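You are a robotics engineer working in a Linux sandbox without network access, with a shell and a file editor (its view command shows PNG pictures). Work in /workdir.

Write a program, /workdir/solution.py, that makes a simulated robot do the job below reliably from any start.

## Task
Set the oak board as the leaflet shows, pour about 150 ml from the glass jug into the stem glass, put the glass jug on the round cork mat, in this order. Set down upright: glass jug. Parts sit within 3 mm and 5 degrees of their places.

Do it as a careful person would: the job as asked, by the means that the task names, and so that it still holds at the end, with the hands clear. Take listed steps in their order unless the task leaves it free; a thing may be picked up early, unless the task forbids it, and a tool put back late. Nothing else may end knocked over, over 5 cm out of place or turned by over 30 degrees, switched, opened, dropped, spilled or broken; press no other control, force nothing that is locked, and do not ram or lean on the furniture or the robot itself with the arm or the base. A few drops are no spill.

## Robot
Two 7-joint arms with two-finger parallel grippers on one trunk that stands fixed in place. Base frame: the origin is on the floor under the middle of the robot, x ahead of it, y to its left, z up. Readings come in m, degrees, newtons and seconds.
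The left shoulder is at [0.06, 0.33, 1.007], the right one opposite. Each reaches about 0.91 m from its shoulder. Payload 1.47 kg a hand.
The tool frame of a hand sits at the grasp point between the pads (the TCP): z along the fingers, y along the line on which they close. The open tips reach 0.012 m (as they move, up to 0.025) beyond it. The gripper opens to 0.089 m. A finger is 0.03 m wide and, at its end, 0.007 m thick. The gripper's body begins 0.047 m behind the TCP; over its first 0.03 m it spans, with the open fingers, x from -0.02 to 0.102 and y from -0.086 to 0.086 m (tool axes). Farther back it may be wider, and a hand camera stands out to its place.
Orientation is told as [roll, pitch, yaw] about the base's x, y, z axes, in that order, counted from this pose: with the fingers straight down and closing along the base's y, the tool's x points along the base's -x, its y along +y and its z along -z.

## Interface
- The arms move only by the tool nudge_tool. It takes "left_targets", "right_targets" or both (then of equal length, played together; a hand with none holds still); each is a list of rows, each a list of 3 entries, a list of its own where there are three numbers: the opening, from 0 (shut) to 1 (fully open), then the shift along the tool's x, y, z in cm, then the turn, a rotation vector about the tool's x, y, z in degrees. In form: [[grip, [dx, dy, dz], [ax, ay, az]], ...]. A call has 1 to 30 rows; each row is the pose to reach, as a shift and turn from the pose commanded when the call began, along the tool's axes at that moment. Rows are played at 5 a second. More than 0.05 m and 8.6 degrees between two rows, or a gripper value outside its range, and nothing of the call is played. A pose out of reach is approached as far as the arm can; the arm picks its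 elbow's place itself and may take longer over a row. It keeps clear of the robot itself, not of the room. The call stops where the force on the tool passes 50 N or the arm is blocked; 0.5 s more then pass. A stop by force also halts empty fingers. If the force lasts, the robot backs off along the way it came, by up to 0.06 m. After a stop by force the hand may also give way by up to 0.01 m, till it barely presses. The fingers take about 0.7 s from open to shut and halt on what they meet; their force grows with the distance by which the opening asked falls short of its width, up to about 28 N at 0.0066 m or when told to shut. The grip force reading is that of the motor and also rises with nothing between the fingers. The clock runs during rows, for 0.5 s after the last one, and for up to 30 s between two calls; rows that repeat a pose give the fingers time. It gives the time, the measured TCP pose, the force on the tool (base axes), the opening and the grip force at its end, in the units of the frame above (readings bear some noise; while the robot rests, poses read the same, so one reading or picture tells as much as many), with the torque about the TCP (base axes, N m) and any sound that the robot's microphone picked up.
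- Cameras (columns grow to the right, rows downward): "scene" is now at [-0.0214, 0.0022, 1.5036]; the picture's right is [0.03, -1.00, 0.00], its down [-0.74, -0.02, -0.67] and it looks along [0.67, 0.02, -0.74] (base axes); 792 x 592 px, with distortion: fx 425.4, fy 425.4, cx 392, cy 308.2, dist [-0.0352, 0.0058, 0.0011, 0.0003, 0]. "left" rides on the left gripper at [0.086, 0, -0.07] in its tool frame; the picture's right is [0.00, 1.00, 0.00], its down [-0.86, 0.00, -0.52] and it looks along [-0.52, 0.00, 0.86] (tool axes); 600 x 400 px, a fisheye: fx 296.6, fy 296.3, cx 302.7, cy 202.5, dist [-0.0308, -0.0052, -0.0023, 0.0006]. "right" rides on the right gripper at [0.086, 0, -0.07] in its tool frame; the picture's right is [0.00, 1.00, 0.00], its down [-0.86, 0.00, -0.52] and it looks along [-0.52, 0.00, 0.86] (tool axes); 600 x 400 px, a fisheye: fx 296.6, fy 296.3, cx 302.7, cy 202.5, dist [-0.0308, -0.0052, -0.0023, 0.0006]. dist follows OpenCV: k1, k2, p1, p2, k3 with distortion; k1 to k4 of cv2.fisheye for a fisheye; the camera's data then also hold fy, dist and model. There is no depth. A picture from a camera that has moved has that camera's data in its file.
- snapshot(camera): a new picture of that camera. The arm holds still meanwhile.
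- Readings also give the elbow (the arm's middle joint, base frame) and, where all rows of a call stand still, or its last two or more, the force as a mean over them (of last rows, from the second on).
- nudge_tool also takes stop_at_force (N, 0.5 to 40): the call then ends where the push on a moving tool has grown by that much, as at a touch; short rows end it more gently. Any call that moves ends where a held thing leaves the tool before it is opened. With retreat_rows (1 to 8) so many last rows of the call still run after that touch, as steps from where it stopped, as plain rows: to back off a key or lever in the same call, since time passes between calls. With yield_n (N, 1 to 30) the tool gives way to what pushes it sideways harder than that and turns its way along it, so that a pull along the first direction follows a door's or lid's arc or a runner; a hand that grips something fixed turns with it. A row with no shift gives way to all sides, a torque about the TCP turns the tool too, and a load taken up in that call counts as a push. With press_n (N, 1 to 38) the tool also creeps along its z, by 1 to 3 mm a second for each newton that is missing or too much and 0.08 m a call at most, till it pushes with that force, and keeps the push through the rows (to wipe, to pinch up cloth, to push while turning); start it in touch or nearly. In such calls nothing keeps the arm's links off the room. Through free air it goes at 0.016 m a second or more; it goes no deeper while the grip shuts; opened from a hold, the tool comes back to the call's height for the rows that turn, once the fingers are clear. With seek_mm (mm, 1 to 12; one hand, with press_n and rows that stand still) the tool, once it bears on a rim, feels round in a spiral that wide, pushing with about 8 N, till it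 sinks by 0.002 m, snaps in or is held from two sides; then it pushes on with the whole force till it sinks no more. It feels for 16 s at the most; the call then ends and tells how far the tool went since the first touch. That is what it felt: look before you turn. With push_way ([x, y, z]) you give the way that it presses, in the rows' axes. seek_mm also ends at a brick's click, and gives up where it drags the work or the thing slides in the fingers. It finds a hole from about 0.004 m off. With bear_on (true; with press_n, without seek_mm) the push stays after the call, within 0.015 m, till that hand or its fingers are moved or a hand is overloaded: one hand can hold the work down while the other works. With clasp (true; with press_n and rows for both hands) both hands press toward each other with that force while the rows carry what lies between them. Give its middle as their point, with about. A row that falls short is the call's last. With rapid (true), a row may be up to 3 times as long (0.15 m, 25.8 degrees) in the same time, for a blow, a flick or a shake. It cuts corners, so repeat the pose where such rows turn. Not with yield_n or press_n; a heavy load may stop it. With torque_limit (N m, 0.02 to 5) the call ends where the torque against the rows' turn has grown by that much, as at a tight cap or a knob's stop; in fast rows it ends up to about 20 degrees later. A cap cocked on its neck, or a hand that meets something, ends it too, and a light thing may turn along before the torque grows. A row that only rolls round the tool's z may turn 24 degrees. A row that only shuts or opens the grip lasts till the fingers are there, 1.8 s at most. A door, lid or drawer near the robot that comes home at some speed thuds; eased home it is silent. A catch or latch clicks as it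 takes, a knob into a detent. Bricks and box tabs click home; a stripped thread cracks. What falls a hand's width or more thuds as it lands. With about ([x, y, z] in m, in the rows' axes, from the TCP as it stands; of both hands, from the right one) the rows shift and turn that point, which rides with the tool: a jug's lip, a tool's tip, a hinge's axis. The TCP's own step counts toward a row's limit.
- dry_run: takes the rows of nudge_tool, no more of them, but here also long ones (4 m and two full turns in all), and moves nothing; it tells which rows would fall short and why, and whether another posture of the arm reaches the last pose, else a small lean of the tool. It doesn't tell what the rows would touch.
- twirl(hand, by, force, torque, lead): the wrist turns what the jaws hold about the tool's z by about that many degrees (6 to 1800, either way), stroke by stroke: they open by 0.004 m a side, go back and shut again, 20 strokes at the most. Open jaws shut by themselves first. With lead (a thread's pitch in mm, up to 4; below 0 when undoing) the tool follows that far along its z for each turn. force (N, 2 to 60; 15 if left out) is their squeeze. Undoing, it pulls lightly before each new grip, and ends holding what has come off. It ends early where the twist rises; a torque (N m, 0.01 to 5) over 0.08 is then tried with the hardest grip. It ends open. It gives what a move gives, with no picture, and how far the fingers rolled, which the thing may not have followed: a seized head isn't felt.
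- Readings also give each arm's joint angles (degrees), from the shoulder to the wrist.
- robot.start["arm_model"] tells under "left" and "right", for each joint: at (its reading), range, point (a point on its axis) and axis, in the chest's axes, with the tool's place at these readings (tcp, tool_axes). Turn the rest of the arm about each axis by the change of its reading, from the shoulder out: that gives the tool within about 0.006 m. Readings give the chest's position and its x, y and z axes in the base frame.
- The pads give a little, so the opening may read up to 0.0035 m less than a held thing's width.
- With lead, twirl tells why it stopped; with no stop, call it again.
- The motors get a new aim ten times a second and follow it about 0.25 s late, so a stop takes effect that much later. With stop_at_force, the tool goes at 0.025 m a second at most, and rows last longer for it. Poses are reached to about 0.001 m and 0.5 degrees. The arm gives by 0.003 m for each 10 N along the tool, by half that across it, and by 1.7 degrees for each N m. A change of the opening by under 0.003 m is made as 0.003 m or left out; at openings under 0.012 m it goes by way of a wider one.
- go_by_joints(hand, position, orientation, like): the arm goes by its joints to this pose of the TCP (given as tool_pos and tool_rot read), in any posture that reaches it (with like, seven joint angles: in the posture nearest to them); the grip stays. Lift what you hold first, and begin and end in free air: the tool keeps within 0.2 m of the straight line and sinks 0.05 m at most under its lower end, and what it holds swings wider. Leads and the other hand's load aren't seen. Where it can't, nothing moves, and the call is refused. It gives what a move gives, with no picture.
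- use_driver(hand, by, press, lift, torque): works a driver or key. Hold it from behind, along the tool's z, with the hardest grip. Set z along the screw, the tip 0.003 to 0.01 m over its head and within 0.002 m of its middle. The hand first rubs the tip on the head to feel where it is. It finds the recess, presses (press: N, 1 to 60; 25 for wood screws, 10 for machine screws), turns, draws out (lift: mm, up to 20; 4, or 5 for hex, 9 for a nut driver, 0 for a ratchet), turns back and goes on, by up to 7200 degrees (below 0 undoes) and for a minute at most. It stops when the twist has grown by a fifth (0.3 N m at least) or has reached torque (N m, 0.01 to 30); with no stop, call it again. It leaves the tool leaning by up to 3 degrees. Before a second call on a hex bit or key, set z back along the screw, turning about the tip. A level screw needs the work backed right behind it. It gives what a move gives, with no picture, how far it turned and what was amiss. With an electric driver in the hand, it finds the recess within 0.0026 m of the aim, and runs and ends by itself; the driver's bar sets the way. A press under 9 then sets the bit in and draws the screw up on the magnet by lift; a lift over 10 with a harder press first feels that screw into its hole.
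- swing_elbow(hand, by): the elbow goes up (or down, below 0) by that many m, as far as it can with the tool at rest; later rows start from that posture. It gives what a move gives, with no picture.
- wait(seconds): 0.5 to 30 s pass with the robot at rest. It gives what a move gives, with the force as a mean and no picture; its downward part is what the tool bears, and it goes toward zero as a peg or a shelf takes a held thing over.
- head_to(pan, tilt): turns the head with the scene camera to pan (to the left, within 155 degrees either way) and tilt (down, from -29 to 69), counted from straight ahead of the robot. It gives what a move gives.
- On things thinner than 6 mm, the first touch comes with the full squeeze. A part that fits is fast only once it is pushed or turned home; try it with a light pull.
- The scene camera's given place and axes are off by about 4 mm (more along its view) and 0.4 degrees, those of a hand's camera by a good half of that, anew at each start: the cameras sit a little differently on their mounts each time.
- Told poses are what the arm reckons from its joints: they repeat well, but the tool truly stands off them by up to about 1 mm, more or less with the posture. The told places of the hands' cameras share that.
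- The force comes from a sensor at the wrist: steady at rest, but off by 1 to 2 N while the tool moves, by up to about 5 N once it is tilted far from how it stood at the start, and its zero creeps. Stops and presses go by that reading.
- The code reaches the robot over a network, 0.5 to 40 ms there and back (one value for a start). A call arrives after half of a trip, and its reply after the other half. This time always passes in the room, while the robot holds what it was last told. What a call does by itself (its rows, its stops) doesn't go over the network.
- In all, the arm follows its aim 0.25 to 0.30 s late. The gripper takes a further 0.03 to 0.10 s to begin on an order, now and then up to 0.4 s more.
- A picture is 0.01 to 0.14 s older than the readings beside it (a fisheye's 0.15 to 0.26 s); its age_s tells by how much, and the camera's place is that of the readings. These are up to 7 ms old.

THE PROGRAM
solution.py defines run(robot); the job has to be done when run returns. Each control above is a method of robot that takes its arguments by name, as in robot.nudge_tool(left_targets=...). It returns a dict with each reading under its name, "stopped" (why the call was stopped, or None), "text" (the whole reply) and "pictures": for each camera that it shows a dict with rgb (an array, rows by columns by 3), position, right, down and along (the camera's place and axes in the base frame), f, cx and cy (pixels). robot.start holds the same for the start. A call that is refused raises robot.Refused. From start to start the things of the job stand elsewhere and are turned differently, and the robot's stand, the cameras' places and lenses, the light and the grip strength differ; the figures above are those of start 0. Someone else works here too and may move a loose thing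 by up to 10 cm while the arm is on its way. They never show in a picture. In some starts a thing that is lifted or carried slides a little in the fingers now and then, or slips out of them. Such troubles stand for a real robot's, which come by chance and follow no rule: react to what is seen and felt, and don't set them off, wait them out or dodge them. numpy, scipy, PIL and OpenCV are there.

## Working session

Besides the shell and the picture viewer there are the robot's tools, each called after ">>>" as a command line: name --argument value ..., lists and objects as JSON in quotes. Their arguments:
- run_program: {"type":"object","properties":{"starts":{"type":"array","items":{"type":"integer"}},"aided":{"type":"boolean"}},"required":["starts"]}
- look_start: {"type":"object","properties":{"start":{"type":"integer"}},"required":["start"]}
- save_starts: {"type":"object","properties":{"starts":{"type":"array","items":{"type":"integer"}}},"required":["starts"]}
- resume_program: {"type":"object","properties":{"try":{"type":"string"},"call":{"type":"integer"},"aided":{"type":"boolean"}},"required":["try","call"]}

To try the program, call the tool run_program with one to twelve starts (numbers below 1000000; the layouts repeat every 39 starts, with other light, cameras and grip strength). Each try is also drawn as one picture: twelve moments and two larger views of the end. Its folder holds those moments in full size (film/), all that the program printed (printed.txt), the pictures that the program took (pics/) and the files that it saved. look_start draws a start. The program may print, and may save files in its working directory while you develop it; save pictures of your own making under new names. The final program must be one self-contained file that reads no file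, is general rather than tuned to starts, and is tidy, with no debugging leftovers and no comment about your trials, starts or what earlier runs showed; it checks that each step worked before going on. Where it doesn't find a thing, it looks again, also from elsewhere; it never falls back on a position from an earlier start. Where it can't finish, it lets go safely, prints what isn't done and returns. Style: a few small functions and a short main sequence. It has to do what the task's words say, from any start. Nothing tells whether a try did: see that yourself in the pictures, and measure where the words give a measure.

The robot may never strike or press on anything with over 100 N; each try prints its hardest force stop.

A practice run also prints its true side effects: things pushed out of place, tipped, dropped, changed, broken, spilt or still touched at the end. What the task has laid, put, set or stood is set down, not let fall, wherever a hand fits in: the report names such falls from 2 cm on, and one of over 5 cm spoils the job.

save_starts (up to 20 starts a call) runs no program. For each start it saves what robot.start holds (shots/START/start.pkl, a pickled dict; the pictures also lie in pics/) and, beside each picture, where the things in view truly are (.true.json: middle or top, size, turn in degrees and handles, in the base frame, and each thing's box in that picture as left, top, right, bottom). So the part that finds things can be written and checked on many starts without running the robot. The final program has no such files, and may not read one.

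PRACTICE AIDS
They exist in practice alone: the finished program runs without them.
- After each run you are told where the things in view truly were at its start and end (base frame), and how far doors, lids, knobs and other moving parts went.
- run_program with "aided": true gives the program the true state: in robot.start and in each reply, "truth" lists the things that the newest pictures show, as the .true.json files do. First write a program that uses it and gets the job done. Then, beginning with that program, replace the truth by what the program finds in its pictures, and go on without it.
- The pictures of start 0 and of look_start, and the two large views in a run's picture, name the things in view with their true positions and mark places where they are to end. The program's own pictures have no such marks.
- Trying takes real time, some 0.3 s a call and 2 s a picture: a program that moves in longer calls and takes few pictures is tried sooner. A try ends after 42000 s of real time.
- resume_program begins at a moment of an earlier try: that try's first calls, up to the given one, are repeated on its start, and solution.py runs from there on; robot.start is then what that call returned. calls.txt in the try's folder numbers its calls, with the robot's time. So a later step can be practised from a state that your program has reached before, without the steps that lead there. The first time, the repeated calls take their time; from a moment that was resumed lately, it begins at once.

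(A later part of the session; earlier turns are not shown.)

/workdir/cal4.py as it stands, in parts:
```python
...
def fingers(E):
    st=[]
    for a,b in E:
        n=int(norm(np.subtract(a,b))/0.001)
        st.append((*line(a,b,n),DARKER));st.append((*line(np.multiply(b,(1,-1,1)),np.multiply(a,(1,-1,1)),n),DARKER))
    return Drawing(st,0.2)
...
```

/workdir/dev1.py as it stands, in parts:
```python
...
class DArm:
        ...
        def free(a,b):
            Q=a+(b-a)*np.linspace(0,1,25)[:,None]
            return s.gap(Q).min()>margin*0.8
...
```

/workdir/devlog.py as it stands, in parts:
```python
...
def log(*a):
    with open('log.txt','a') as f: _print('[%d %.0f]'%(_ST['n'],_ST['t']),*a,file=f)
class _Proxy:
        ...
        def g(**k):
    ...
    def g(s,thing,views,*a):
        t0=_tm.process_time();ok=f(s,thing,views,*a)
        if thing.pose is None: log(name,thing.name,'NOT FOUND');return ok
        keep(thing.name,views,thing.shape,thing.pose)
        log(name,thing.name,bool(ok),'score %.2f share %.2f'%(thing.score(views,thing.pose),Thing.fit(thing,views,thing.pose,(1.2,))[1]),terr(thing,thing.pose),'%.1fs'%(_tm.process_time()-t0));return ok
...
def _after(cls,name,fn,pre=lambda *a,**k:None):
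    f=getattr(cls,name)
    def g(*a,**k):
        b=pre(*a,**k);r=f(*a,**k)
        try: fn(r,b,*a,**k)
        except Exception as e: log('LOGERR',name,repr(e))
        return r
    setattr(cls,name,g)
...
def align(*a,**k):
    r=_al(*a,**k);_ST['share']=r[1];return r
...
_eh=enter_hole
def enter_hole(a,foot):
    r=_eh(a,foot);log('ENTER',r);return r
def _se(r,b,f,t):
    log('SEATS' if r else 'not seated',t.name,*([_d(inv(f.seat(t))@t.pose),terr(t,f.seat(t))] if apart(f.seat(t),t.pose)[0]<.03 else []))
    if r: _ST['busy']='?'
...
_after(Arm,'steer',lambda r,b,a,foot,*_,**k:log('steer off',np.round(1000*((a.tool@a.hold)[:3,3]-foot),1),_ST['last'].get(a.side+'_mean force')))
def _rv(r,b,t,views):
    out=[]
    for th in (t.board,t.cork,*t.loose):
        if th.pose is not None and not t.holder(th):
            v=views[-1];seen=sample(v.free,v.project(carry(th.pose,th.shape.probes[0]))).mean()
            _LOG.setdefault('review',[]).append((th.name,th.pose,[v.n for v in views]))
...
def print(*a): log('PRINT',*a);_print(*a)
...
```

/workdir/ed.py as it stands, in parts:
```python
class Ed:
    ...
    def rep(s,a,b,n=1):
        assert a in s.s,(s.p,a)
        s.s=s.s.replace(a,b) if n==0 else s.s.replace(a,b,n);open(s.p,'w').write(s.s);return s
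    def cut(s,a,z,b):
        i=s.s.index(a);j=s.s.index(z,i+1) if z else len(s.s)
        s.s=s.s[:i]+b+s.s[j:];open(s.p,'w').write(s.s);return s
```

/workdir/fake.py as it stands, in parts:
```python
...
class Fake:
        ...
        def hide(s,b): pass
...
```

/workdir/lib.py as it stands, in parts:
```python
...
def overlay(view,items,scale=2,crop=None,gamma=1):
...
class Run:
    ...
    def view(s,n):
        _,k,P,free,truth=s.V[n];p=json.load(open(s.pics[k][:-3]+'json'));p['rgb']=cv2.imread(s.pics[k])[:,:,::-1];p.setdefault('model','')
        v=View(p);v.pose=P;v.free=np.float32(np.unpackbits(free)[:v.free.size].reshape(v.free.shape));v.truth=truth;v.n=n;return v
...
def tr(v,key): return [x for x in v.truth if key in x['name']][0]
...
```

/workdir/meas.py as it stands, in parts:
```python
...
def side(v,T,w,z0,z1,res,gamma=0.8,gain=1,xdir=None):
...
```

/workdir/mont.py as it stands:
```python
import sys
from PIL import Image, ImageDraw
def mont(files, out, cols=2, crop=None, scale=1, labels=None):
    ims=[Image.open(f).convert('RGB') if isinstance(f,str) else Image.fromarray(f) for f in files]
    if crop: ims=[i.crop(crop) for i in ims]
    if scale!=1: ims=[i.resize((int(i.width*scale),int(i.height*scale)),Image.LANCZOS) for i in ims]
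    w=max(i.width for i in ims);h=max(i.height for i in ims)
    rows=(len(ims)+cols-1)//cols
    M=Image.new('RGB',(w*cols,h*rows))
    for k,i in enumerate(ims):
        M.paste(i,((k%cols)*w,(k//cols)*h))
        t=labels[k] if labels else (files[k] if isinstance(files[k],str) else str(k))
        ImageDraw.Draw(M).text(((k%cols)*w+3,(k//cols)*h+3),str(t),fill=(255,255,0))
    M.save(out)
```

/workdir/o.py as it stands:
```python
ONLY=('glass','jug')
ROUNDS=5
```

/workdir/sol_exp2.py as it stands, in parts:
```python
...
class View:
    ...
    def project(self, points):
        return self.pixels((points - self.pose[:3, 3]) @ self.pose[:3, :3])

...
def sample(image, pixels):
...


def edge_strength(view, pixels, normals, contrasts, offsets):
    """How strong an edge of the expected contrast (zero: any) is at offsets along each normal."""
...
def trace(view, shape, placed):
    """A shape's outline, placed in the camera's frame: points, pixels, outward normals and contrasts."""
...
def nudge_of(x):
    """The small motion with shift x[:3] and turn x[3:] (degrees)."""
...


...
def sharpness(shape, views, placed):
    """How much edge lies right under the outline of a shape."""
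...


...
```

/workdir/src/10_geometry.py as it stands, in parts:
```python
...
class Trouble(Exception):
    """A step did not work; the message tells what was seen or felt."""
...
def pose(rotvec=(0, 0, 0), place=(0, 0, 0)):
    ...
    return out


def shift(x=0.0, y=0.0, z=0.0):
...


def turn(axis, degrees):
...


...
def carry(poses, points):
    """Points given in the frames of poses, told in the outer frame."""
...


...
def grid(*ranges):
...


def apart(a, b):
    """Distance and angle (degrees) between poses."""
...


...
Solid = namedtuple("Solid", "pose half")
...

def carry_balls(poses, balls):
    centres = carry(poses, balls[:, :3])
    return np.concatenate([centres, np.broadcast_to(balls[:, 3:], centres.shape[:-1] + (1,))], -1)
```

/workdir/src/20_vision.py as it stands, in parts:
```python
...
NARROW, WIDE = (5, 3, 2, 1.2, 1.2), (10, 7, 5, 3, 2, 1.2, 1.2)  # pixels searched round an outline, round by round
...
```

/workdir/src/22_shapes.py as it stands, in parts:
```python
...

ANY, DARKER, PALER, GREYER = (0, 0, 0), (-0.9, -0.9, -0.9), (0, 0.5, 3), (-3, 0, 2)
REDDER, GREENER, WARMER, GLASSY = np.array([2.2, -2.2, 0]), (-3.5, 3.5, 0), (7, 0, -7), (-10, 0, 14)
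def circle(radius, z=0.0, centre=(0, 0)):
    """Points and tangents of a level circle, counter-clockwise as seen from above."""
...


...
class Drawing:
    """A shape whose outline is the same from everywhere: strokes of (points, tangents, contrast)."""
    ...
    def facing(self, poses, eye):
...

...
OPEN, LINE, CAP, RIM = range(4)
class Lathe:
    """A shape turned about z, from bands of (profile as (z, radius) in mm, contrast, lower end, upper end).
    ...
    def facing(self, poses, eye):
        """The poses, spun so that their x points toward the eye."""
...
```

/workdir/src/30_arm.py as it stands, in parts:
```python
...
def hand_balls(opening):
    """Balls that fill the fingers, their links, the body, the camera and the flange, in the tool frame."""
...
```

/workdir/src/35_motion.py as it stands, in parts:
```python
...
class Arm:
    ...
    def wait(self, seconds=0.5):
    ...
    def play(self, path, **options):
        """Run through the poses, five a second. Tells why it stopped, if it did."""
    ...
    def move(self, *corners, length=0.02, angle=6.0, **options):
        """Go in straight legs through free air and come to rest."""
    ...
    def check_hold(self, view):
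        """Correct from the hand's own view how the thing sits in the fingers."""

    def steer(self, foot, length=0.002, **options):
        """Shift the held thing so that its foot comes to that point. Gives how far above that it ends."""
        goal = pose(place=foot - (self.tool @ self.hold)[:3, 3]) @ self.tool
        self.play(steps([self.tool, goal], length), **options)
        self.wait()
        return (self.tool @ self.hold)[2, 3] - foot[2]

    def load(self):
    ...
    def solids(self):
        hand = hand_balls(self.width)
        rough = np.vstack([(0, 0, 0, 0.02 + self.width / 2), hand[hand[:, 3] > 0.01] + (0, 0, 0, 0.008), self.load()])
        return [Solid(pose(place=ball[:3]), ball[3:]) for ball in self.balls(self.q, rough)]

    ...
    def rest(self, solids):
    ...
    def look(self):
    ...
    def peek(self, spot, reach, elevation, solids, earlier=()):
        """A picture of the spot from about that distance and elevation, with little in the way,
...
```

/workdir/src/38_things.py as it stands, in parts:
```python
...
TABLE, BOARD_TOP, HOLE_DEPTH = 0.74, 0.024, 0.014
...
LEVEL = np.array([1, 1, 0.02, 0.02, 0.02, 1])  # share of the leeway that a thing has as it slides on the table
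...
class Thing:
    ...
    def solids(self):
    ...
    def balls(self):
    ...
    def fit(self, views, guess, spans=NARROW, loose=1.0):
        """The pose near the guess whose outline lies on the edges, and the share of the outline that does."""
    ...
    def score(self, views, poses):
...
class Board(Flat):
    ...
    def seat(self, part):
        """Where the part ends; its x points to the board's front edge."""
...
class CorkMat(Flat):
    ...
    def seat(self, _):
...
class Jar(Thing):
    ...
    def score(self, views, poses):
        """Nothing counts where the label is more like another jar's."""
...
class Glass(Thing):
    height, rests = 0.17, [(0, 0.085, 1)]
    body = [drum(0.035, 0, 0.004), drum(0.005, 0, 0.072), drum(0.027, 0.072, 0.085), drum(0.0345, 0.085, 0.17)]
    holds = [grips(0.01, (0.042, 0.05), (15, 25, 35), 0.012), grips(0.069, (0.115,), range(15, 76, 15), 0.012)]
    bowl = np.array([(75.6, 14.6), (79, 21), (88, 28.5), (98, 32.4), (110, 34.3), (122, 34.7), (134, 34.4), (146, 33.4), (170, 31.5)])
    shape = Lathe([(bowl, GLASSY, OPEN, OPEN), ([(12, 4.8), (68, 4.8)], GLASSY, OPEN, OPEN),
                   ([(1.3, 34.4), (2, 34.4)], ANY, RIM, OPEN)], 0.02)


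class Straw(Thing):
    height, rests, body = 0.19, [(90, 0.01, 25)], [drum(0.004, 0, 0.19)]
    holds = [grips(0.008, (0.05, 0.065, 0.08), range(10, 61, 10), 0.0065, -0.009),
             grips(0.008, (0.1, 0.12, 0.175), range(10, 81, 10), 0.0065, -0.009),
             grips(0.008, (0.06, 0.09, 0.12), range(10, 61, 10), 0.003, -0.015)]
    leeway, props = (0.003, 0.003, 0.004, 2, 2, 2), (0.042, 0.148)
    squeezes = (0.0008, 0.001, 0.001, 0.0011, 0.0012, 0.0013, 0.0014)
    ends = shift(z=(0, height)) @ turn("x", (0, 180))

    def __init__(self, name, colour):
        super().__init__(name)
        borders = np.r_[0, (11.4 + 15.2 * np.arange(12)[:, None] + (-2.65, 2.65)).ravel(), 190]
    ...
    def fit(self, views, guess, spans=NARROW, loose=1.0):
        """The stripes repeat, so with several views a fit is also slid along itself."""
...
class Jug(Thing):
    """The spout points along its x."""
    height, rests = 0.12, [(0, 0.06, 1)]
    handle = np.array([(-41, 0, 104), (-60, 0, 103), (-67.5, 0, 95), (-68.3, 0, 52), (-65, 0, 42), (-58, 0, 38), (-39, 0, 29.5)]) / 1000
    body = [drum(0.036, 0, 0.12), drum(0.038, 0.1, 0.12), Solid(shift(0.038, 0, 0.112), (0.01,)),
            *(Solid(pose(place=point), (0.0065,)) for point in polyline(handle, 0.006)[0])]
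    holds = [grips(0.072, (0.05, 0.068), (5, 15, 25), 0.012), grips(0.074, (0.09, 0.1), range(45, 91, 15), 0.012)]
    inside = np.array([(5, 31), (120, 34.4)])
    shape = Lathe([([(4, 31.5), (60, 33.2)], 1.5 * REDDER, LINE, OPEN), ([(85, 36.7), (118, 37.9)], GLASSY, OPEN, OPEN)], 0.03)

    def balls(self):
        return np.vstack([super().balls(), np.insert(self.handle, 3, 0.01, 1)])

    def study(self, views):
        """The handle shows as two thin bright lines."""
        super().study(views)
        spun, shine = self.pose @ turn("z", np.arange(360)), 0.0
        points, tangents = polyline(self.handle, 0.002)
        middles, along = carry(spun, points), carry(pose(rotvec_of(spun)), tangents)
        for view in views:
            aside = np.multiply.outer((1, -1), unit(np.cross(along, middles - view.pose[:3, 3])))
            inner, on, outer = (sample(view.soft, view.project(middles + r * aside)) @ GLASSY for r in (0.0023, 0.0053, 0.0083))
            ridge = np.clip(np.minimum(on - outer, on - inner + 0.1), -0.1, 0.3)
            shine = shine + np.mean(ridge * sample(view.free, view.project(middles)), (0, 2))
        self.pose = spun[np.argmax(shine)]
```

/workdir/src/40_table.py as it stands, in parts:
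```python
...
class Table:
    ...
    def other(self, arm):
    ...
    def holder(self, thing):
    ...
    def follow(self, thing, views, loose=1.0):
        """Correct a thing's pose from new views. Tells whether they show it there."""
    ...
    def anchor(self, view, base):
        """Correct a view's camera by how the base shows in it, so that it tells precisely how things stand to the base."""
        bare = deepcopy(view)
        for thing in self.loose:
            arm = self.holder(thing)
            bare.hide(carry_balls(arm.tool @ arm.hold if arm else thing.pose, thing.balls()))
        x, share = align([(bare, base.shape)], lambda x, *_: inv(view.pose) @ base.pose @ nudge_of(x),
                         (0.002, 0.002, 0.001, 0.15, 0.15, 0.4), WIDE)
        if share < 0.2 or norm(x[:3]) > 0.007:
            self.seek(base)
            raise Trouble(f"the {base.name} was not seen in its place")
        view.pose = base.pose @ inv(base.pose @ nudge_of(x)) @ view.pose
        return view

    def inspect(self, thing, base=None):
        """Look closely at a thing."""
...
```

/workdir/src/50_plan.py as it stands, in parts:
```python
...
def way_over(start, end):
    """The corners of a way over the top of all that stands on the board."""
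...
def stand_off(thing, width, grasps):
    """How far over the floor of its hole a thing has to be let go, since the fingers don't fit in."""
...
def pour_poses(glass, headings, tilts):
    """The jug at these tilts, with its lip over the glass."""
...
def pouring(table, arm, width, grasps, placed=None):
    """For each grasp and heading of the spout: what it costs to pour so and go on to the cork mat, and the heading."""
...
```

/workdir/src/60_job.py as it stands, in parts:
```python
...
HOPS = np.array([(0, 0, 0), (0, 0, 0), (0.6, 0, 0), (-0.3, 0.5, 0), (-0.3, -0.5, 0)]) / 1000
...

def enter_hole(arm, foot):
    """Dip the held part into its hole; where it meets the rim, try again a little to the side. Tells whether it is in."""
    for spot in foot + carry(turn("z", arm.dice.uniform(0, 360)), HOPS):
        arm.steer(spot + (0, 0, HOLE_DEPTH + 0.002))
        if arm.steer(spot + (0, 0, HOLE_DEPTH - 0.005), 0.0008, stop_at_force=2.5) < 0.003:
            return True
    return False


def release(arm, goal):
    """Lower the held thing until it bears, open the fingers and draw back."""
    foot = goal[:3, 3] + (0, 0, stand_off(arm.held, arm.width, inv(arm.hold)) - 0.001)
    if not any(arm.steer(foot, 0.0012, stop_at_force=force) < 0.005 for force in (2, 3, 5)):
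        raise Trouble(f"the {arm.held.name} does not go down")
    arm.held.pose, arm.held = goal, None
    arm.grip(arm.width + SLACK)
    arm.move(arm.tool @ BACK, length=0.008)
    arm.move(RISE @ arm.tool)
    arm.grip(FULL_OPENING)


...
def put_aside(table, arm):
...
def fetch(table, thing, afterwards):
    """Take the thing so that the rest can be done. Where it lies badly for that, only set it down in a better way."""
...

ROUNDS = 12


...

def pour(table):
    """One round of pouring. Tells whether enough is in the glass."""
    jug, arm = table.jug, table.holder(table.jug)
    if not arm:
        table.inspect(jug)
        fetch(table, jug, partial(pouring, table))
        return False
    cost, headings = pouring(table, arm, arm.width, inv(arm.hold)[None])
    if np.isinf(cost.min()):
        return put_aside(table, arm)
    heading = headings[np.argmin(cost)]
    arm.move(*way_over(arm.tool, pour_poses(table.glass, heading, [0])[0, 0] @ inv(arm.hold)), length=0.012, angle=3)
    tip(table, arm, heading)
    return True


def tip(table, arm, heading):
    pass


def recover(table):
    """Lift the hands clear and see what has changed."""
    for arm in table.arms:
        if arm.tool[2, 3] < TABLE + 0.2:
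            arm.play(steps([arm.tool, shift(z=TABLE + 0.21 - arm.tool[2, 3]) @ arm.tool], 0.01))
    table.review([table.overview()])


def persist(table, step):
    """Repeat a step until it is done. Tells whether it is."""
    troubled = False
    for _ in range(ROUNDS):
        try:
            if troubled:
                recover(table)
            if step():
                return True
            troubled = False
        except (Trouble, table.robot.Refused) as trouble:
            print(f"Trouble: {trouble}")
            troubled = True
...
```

View /workdir/v/a.png

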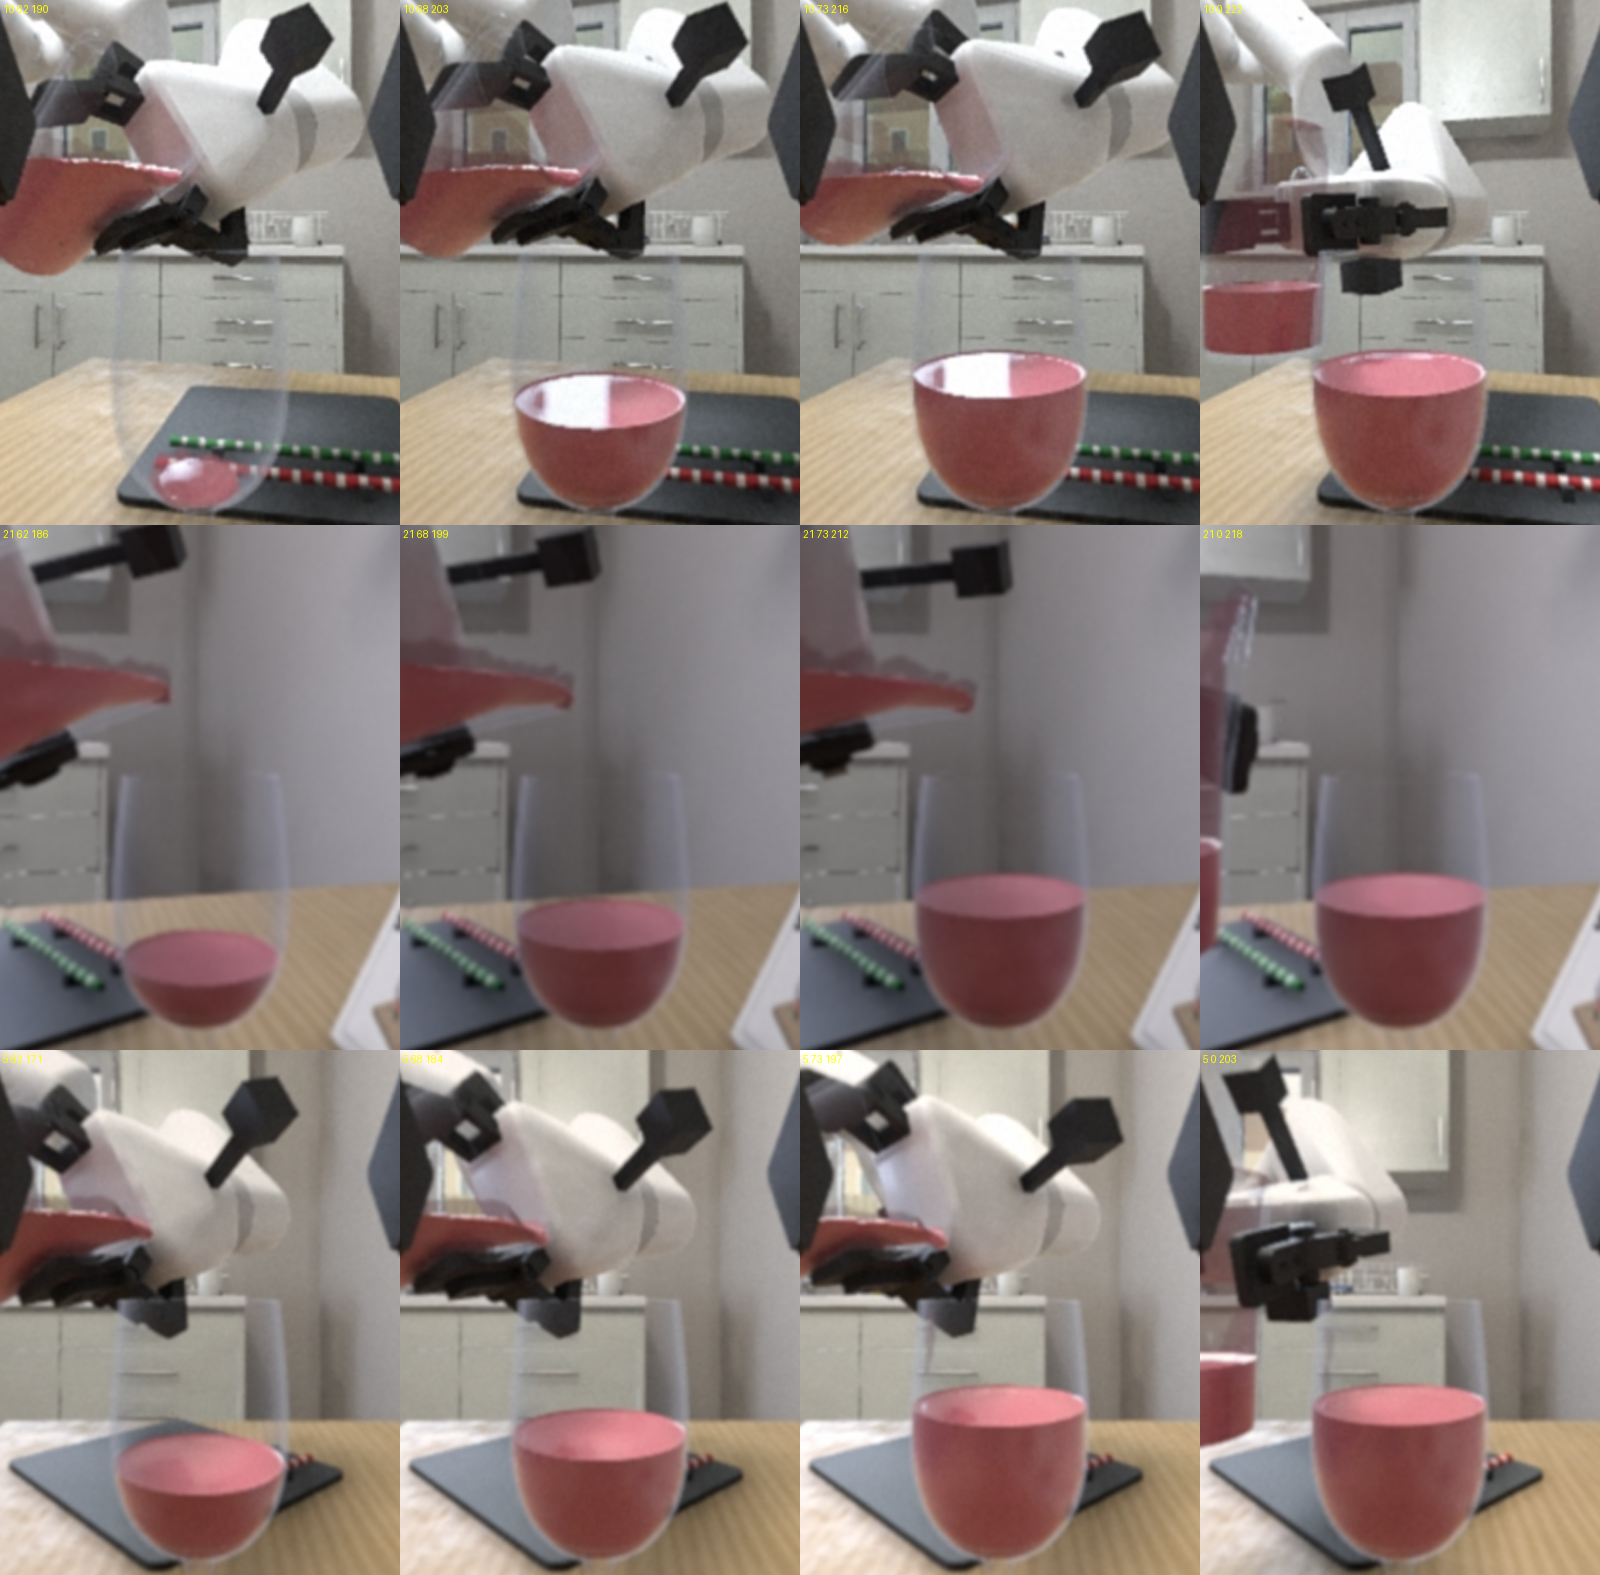

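```bash
cd /workdir && cat > q.py <<'EOF'
from lib import *
Z=np.array([74,75.5,78,82,88,98,110,122,134,146,170.]);Rr=np.array([4,11,17,22.5,27.3,31.3,33.3,33.7,33.4,32.4,30.5])
def prof(h,Rr):
    z=np.r_[Z[Z<h-.5],h];return np.c_[z,np.interp(z,Z,Rr)]
def vol(h,Rr):
    z=np.arange(Z[0]-.5,h,.05);return np.sum(np.pi*np.interp(z,Z,Rr)**2*.05)/1000
D=[]
for s in (10,21,5):
    R=Run(f'023_start{s}');S=pickle.load(open(R.dir+'/pour.pkl','rb'))
    for i in (13,17,21):
        t,n,P,J,G=S[i];v=R.view(n);G=shift(*tr(v,'stem')['centre'][:2],.75)
        hs=np.arange(80,145,.25);sc=[sharpness(Drawing([(*circle(np.interp(h,Z,Rr)/1000,h/1000),ANY)],.3),[v],G) for h in hs];h=hs[np.argmax(sc)]
        sh=Lathe([(prof(h,Rr),REDDER,OPEN,RIM)]);x,share=align([(v,sh),(v,Glass.shape)],lambda x,*_:inv(v.pose)@G@shift(*x),[.001]*3)
        G=G@shift(*x);sc=[sharpness(Drawing([(*circle(np.interp(h,Z,Rr)/1000,h/1000),ANY)],.3),[v],G) for h in hs];h=hs[np.argmax(sc)]
        sh=Lathe([(prof(h,Rr),REDDER,OPEN,OPEN)],step=.001);pts,px,nn,c=trace(v,sh,inv(v.pose)@G);o=np.arange(-4,4,.1)
        off=o[edge_strength(v,px,nn,c,o).argmax(1)]*norm(v.pose[:3,3]-G[:3,3]-(0,0,.1))/v.focal[0]*1000
        print(s,n,'x',x*1000,'h',h,'vol %.0f'%vol(h,Rr),[round(float(np.median(off[abs(pts[:,2]*1000-z)<(1 if z<80 else 3)])),1) if (abs(pts[:,2]*1000-z)<1).any() else None for z in Z[:8]])
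        # jug level from own camera
    out=[]
    for i in (0,12,16,20):
        t,n,P,J,G=S[i];v=R.view(n);J=shift(z=tr(v,'jug')['centre'][2]-.06-J[2,3])@J
        hs,dr,dx,dy=grid(np.arange(25,95,1.),(-.5,0,.5),(0,),(0,))
        sc=[sharpness(Drawing([(*circle((np.interp(h,*Jug.inside.T)+d)/1000,h/1000),ANY)],.3),[v],J) for h,d in zip(hs,dr)];k=np.argmax(sc);out.append((float(hs[k]),float(dr[k]),round(max(sc),2)))
        t,n,P,_,G=S[i+1];v=R.view(n);sh=Lathe([([(8,31.5),(hs[k]-4,np.interp(hs[k]-4,(4,60),(31.5,33.2)))],REDDER,OPEN,OPEN)],step=.001);pts,px,nn,c=trace(v,sh,inv(v.pose)@J);o=np.arange(-8,8,.1)
        off=o[edge_strength(v,px,nn,c,o).argmax(1)]*norm(v.pose[:3,3]-J[:3,3]-(0,0,.03))/v.focal[0]*1000;m=len(off)//2;out.append(round((np.median(off[:m])+np.median(off[m:]))/2,1))
    print(out)
EOF
python3 q.py 2>&1 | sed 's/np.float[0-9]*//g'
```

```text
10 196 x [ 0.01  -0.418  0.308] h 85.0 vol 12 [None, None, -0.3, -1.8, None, None, None, None]
10 209 x [-0.154 -0.089  0.098] h 113.5 vol 97 [None, None, -0.1, -0.4, -0.9, -0.7, -0.8, None]
10 222 x [-0.197  0.132 -0.001] h 123.75 vol 133 [None, None, -0.1, -0.4, -1.0, -0.6, -0.2, -2.2]
[(73.0, 0.5, (0.44)), (-2.6), (72.0, 0.5, (0.36)), (-2.8), (47.0, 0.5, (0.4)), (-3.5), (35.0, 0.5, (0.42)), (-3.3)]
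21 192 x [ 0.586 -0.661  0.248] h 80.0 vol 4 [None, None, -0.4, None, None, None, None, None]
21 205 x [ 0.606 -0.675  0.352] h 112.5 vol 94 [None, None, -0.3, -0.8, -1.3, -1.4, -0.9, None]
21 218 x [ 0.944 -0.5    0.286] h 123.5 vol 132 [None, None, -0.2, -0.8, -1.2, -1.2, -1.3, -0.8]
[(73.0, 0.5, (0.44)), (-0.6), (60.0, 0.5, (0.44)), (-0.6), (47.0, 0.5, (0.43)), (-0.5), (35.0, 0.0, (0.42)), (-0.4)]
5 177 x [ 0.585 -0.976  0.275] h 107.5 vol 76 [None, None, 0.1, -0.2, -0.7, -0.5, None, None]
5 190 x [ 0.484 -1.288  0.357] h 119.25 vol 117 [None, None, 0.1, -0.2, -0.7, -0.6, -0.7, None]
5 203 x [ 0.622 -1.21   0.266] h 130.25 vol 156 [None, None, 0.2, -0.2, -0.7, -0.7, -0.5, -0.7]
[(80.0, 0.5, (0.34)), (-0.3), (59.0, 0.5, (0.41)), (-0.4), (47.0, 0.5, (0.36)), (-0.4), (36.0, -0.5, (0.38)), (-0.5)]
```

```bash
cd /workdir && cat > q.py <<'EOF'
from lib import *
ims=[];lab=[]
for s,n,nm,B,T in ((10,58,'board',Board,Glass),(10,103,'board',Board,Glass),(15,58,'board',Board,Glass),(10,227,'cork',CorkMat,Jug),(21,223,'cork',CorkMat,Jug),(5,61,'board',Board,Glass)):
    R=Run(f'023_start{s}');v=R.view(n);P=[f for f in R.fits if nm in f[1]][-1][2];H=[f for f in R.fits if f[0]==n and 'hold' in f[1]][0][2]
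    v.hide(carry_balls(H,T('x').balls()));v.rgb=v.rgb*(1-(1-v.free[...,None])*np.float32([0,0,.3]))
    ims.append(overlay(v,[(B.shape,P)],1,gamma=.8));lab.append(f'{s} {n} {len(trace(v,B.shape,inv(v.pose)@P)[0])}')
mont(ims,'v/a.png',3,labels=lab)
EOF
python3 q.py
```

```text
(no output)
```

View /workdir/v/a.png

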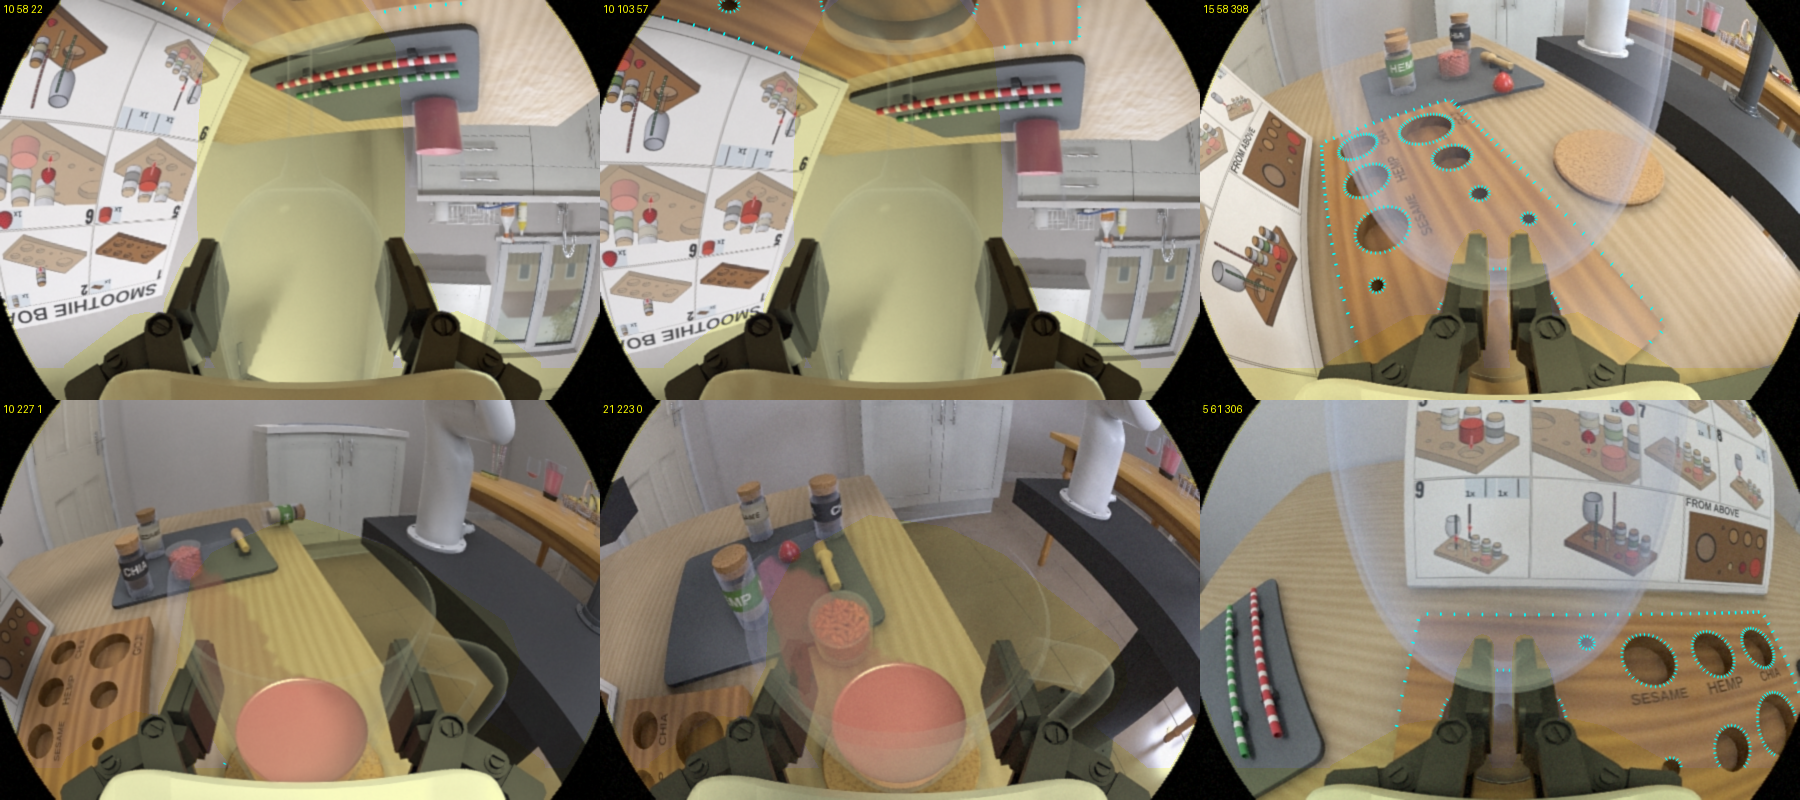

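```bash
cd /workdir && cat > e1.py <<'EOF'
from ed import Ed
e=Ed('src/22_shapes.py')
e.rep("ANY, DARKER, PALER, GREYER = (0, 0, 0), (-0.9, -0.9, -0.9), (0, 0.5, 3), (-3, 0, 2)","ANY, DARKER, PALER, GREYER, PINKER = (0, 0, 0), (-0.9, -0.9, -0.9), (0, 0.5, 3), (-3, 0, 2), (1.4, -2.8, 1.4)")
e=Ed('src/35_motion.py')
e.rep('''how the thing sits in the fingers."""
''','''how the thing sits in the fingers."""
        if self.held.props:
            x, share = align([(view, self.held.shape)], lambda x, *_: inv(self.lens) @ nudge_of(x) @ self.hold,
                             (0.002, 0.0002, 0.002, 0.2, 2, 0.2), WIDE)
            self.hold = nudge_of(x * (share > 0.3)) @ self.hold
''')
e.rep('''        self.wait()
        return (self.tool @ self.hold)[2, 3] - foot[2]
''','''        self.wait()
        return self.foot()[2] - foot[2]
''').rep("foot - (self.tool @ self.hold)[:3, 3]","foot - self.foot()").rep('''    def steer(''','''    def foot(self):
        return (self.tool @ self.hold)[:3, 3]

    def steer(''')
e=Ed('src/38_things.py')
e.rep('''ANY, RIM, OPEN)], 0.02)
''','''ANY, RIM, OPEN)], 0.02)
    inside = np.array([(74, 4), (75.5, 11), (78, 17), (82, 22.2), (88, 26.6), (98, 30.6), (110, 32.6), (122, 33), (134, 32.7), (170, 29.9)])

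    def filling(self, view):
        """The millilitres in it: the surface shows as a sharp ring near where the pink ends at both sides."""
        z = np.arange(74, 170, 0.25)
        radius = np.interp(z, *self.inside.T)
        sides = np.column_stack([0 * z, 0.85 * radius, z]) * [[(1, 1, 1)], [(1, -1, 1)]] / 1000
        pink = sample(view.soft, view.project(carry(self.shape.facing(self.pose, view.pose[:3, 3]), sides))) @ PINKER > 0.5
        rough = np.argmax(np.cumsum(pink.mean(0) - 0.4))
        level = max(range(len(z))[max(0, rough - 16):rough + 6],
                    key=lambda i: sharpness(Drawing([(*circle(radius[i] / 1000, z[i] / 1000), ANY)], 0.3), [view], self.pose))
        return np.pi * np.sum(radius[:level] ** 2) * 0.25 / 1000
''')
e.rep("    inside = np.array([(5, 31), (120, 34.4)])\n","")
e=Ed('src/40_table.py')
e.rep('''        x, share = align([(bare, base.shape)]''','''        if len(trace(bare, base.shape, inv(view.pose) @ base.pose)[0]) < 45:
            return view
        x, share = align([(bare, base.shape)]''')
e=Ed('src/60_job.py')
e.cut('def enter_hole','    arm.held.pose, arm.held = goal','''def enter_hole(arm, foot):
    """Dip the held part into its hole; where it meets the rim, try again a little to the side. Tells whether it is in."""
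    for spot in foot + carry(turn("z", arm.dice.uniform(0, 360)), HOPS):
        arm.steer(np.r_[spot[:2], arm.foot()[2]])
        arm.steer(spot + (0, 0, HOLE_DEPTH - 0.005), 0.0008, stop_at_force=2.5)
        arm.check_hold(arm.look())
        if arm.foot()[2] < foot[2] + HOLE_DEPTH - 0.0025:
            return True
        arm.steer(arm.foot() + (0, 0, 0.004))
        arm.check_hold(arm.look())
    return False


def release(arm, goal):
    """Lower the held thing until it bears, open the fingers and draw back."""
    foot = goal[:3, 3] + (0, 0, stand_off(arm.held, arm.width, inv(arm.hold)) - 0.001)
    if all(arm.steer(foot, 0.0012, stop_at_force=force) > short for force, short in ((2, 0.004), (3, 0.014))):
        raise Trouble(f"the {arm.held.name} does not go down")
''')
e.cut('def pour(table)','def recover','''def pour(table):
    """One round of pouring. Tells whether enough is in the glass."""
    jug, glass, arm = table.jug, table.glass, table.holder(table.jug)
    if not arm:
        table.inspect(jug)
        fetch(table, jug, partial(pouring, table))
        return False
    cost, headings = pouring(table, arm, arm.width, inv(arm.hold)[None])
    if np.isinf(cost.min()):
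        return put_aside(table, arm)

    def tools(tilts):
        return pour_poses(glass, headings[np.argmin(cost)], tilts)[:, 0] @ inv(arm.hold)

    watcher = table.other(arm)
    table.rest(watcher)
    arm.move(*way_over(arm.tool, tools([0])[0]), length=0.012, angle=3)
    swept = carry_balls(tools([30, 60, 90]), np.vstack([hand_balls(arm.width)[-7:], arm.load()])).reshape(-1, 4)
    view = watcher.peek(glass.pose[:3, 3] + (0, 0, 0.125), 0.19, 12, table.solids(watcher) + as_solids(swept))
    if not table.follow(glass, [view], 0.2 * LEVEL):
        table.inspect(glass)
        return False
    return tip(arm, tools, lambda: glass.filling(watcher.look()))


def tip(arm, tools, filling):
    """Tip the jug step by step, about 8 ml to the degree, until the portion is in the glass; then right it."""
    tilt, lacking = 0, PORTION - filling()
    try:
        while lacking > 3 and tilt < 92:
            tilt, before = max(40, tilt + np.clip(lacking / 14, 0.4, 3)), tilt
            arm.move(*tools(np.linspace(before, tilt, 4 + int(tilt - before) // 2)))
            arm.wait(2.5)
            lacking = PORTION - filling()
    finally:
        if arm.held:
            arm.play(tools(np.linspace(tilt, 0, 25)))
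    return lacking < 15


''')
e.rep("ROUNDS = 12\n","PORTION, ROUNDS = 150, 12\n")
e=Ed('src/10_geometry.py')
e.rep('''def carry_balls(''','''def as_solids(balls):
    return [Solid(pose(place=ball[:3]), ball[3:]) for ball in balls.reshape(-1, 4)]


def carry_balls(''')
Ed('src/60_job.py').rep("arm.load()])).reshape(-1, 4)","arm.load()]))")
Ed('src/35_motion.py').rep("return [Solid(pose(place=ball[:3]), ball[3:]) for ball in self.balls(self.q, rough)]","return as_solids(self.balls(self.q, rough))")
e=Ed('devlog.py')
e.rep("def _rv(","_after(Glass,'filling',lambda r,b,g,v:log('filling %.0f'%r,[x['tilt'] for x in _ST.get('truth',[]) if 'jug' in x['name']]))\ndef _rv(")
e.rep("log('SEATS' if r else","apart(f.seat(t),t.pose)[0]<.03 and log('SEATS' if r else")
EOF
python3 e1.py; cat > q.py <<'EOF'
from lib import *
for s in (10,21,5):
    R=Run(f'023_start{s}');S=pickle.load(open(R.dir+'/pour.pkl','rb'));g=Glass('g');g.pose=S[1][4];v=R.view(S[1][1]);P,sh=g.fit([v],g.pose,WIDE,.2*LEVEL);print(sh,g.score([v],P),1000*(P-g.pose)[:3,3]);g.pose=P
    print(s,[round(g.filling(R.view(x[1]))) for x in S[1::2]])
EOF
python3 q.py; echo "ROUNDS=6" > o.py; ./build.sh o.py devlog.py; timeout 500 python3 t.py 5 8
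```

```text
0.4677984318374048 0.2710892546410654 [-0.019 -1.502 -0.001]
10 [0, 0, 0, 0, 0, 3, 2, 4, 88, 121, 125]
0.49863781427839016 0.09080196829403148 [-0.211 -1.223 -0.001]
21 [0, 0, 0, 3, 3, 46, 46, 88, 88, 125, 126]
0.49272172059438474 0.267025582930621 [ 0.037 -1.489 -0.001]
5 [0, 0, 0, 34, 34, 71, 72, 110, 112, 148, 150]
1504 solution.py
5 [56s 12p cpu 4] ses:r1.2 Traceback (most recent call last):
  File "/workdir/t.py", line 22, in one
    try: run(r)
         ~~~^^^
  File "/workdir/src/60_job.py", line 199, in run
    while job and persist(table, next(iter(job.values()))):
                  ~~~~~~~^^^^^^^^^^^^^^^^^^^^^^^^^^^^^^^^^
  File "/workdir/t.py", line 13, in <lambda>
    G['persist']=lambda table,step:any(step() for _ in range(8))
                                   ~~~^^^^^^^^^^^^^^^^^^^^^^^^^^
  File "/workdir/t.py", line 13, in <genexpr>
    G['persist']=lambda table,step:any(step() for _ in range(8))
                                       ~~~~^^
  File "/workdir/src/60_job.py", line 121, in put
    if arm and not set_down(table, arm, base.seat(thing) @ SPINS, base):
                   ~~~~~~~~^^^^^^^^^^^^^^^^^^^^^^^^^^^^^^^^^^^^^^^^^^^^
  File "/workdir/src/60_job.py", line 85, in set_down
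    goal = aim(table, arm, goal, base)
  File "/workdir/src/60_job.py", line 51, in aim
    seen = arm.tool @ arm.lens @ inv(table.anchor(view, base).pose) @ goal
                                     ~~~~~~~~~~~~^^^^^^^^^^^^
  File "/workdir/src/40_table.py", line 147, in anchor
    if len(trace(bare, base.shape, inv(view.pose) @ base.pose)[0]) < 45:
           ~~~~~^^^^^^^^^^^^^^^^^^^^^^^^^^^^^^^^^^^^^^^^^^^^^^
  File "/workdir/src/20_vision.py", line 67, in trace
    pixels = view.pixels(carry(placed, points))
             ^^^^^^^^^^^
AttributeError: 'V' object has no attribute 'pixels'
8 [62s 12p cpu 5] ses:r1.8 Traceback (most recent call last):
  File "/workdir/t.py", line 22, in one
    try: run(r)
         ~~~^^^
  File "/workdir/src/60_job.py", line 199, in run
    while job and persist(table, next(iter(job.values()))):
                  ~~~~~~~^^^^^^^^^^^^^^^^^^^^^^^^^^^^^^^^^
  File "/workdir/t.py", line 13, in <lambda>
    G['persist']=lambda table,step:any(step() for _ in range(8))
                                   ~~~^^^^^^^^^^^^^^^^^^^^^^^^^^
  File "/workdir/t.py", line 13, in <genexpr>
    G['persist']=lambda table,step:any(step() for _ in range(8))
                                       ~~~~^^
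  File "/workdir/src/60_job.py", line 121, in put
    if arm and not set_down(table, arm, base.seat(thing) @ SPINS, base):
                   ~~~~~~~~^^^^^^^^^^^^^^^^^^^^^^^^^^^^^^^^^^^^^^^^^^^^
  File "/workdir/src/60_job.py", line 85, in set_down
    goal = aim(table, arm, goal, base)
  File "/workdir/src/60_job.py", line 51, in aim
    seen = arm.tool @ arm.lens @ inv(table.anchor(view, base).pose) @ goal
                                     ~~~~~~~~~~~~^^^^^^^^^^^^
  File "/workdir/src/40_table.py", line 147, in anchor
    if len(trace(bare, base.shape, inv(view.pose) @ base.pose)[0]) < 45:
           ~~~~~^^^^^^^^^^^^^^^^^^^^^^^^^^^^^^^^^^^^^^^^^^^^^^
  File "/workdir/src/20_vision.py", line 67, in trace
    pixels = view.pixels(carry(placed, points))
             ^^^^^^^^^^^
AttributeError: 'V' object has no attribute 'pixels'
```

```bash
cd /workdir && cat >> fake.py <<'EOF'
    G['trace']=lambda *a:[np.zeros((99,3))]*4;Glass.filling=lambda g,v,n=[0]:n.append(0) or 12*len(n)
EOF
timeout 500 python3 t.py 5 8
```

```text
5 [689s 107p cpu 41] ses:r1.2 hem:r1.2 chi:r1.2 goj:r1.2 str:l3.9 sco:r2.1 gla:l1.8 red:l3.1 gre:l1.5 jug:l5.4 Not done: pour 150 ml, put the jug on the cork mat
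8 [784s 119p cpu 50] ses:r1.8 hem:r1.2 chi:r1.2 goj:r1.2 str:r3.5 sco:r5.6 sco:l1.3 gla:l1.5 red:l3.1 gre:l1.5 jug(4):l3.1* jug:l6.1 Not done: pour 150 ml, put the jug on the cork mat
```

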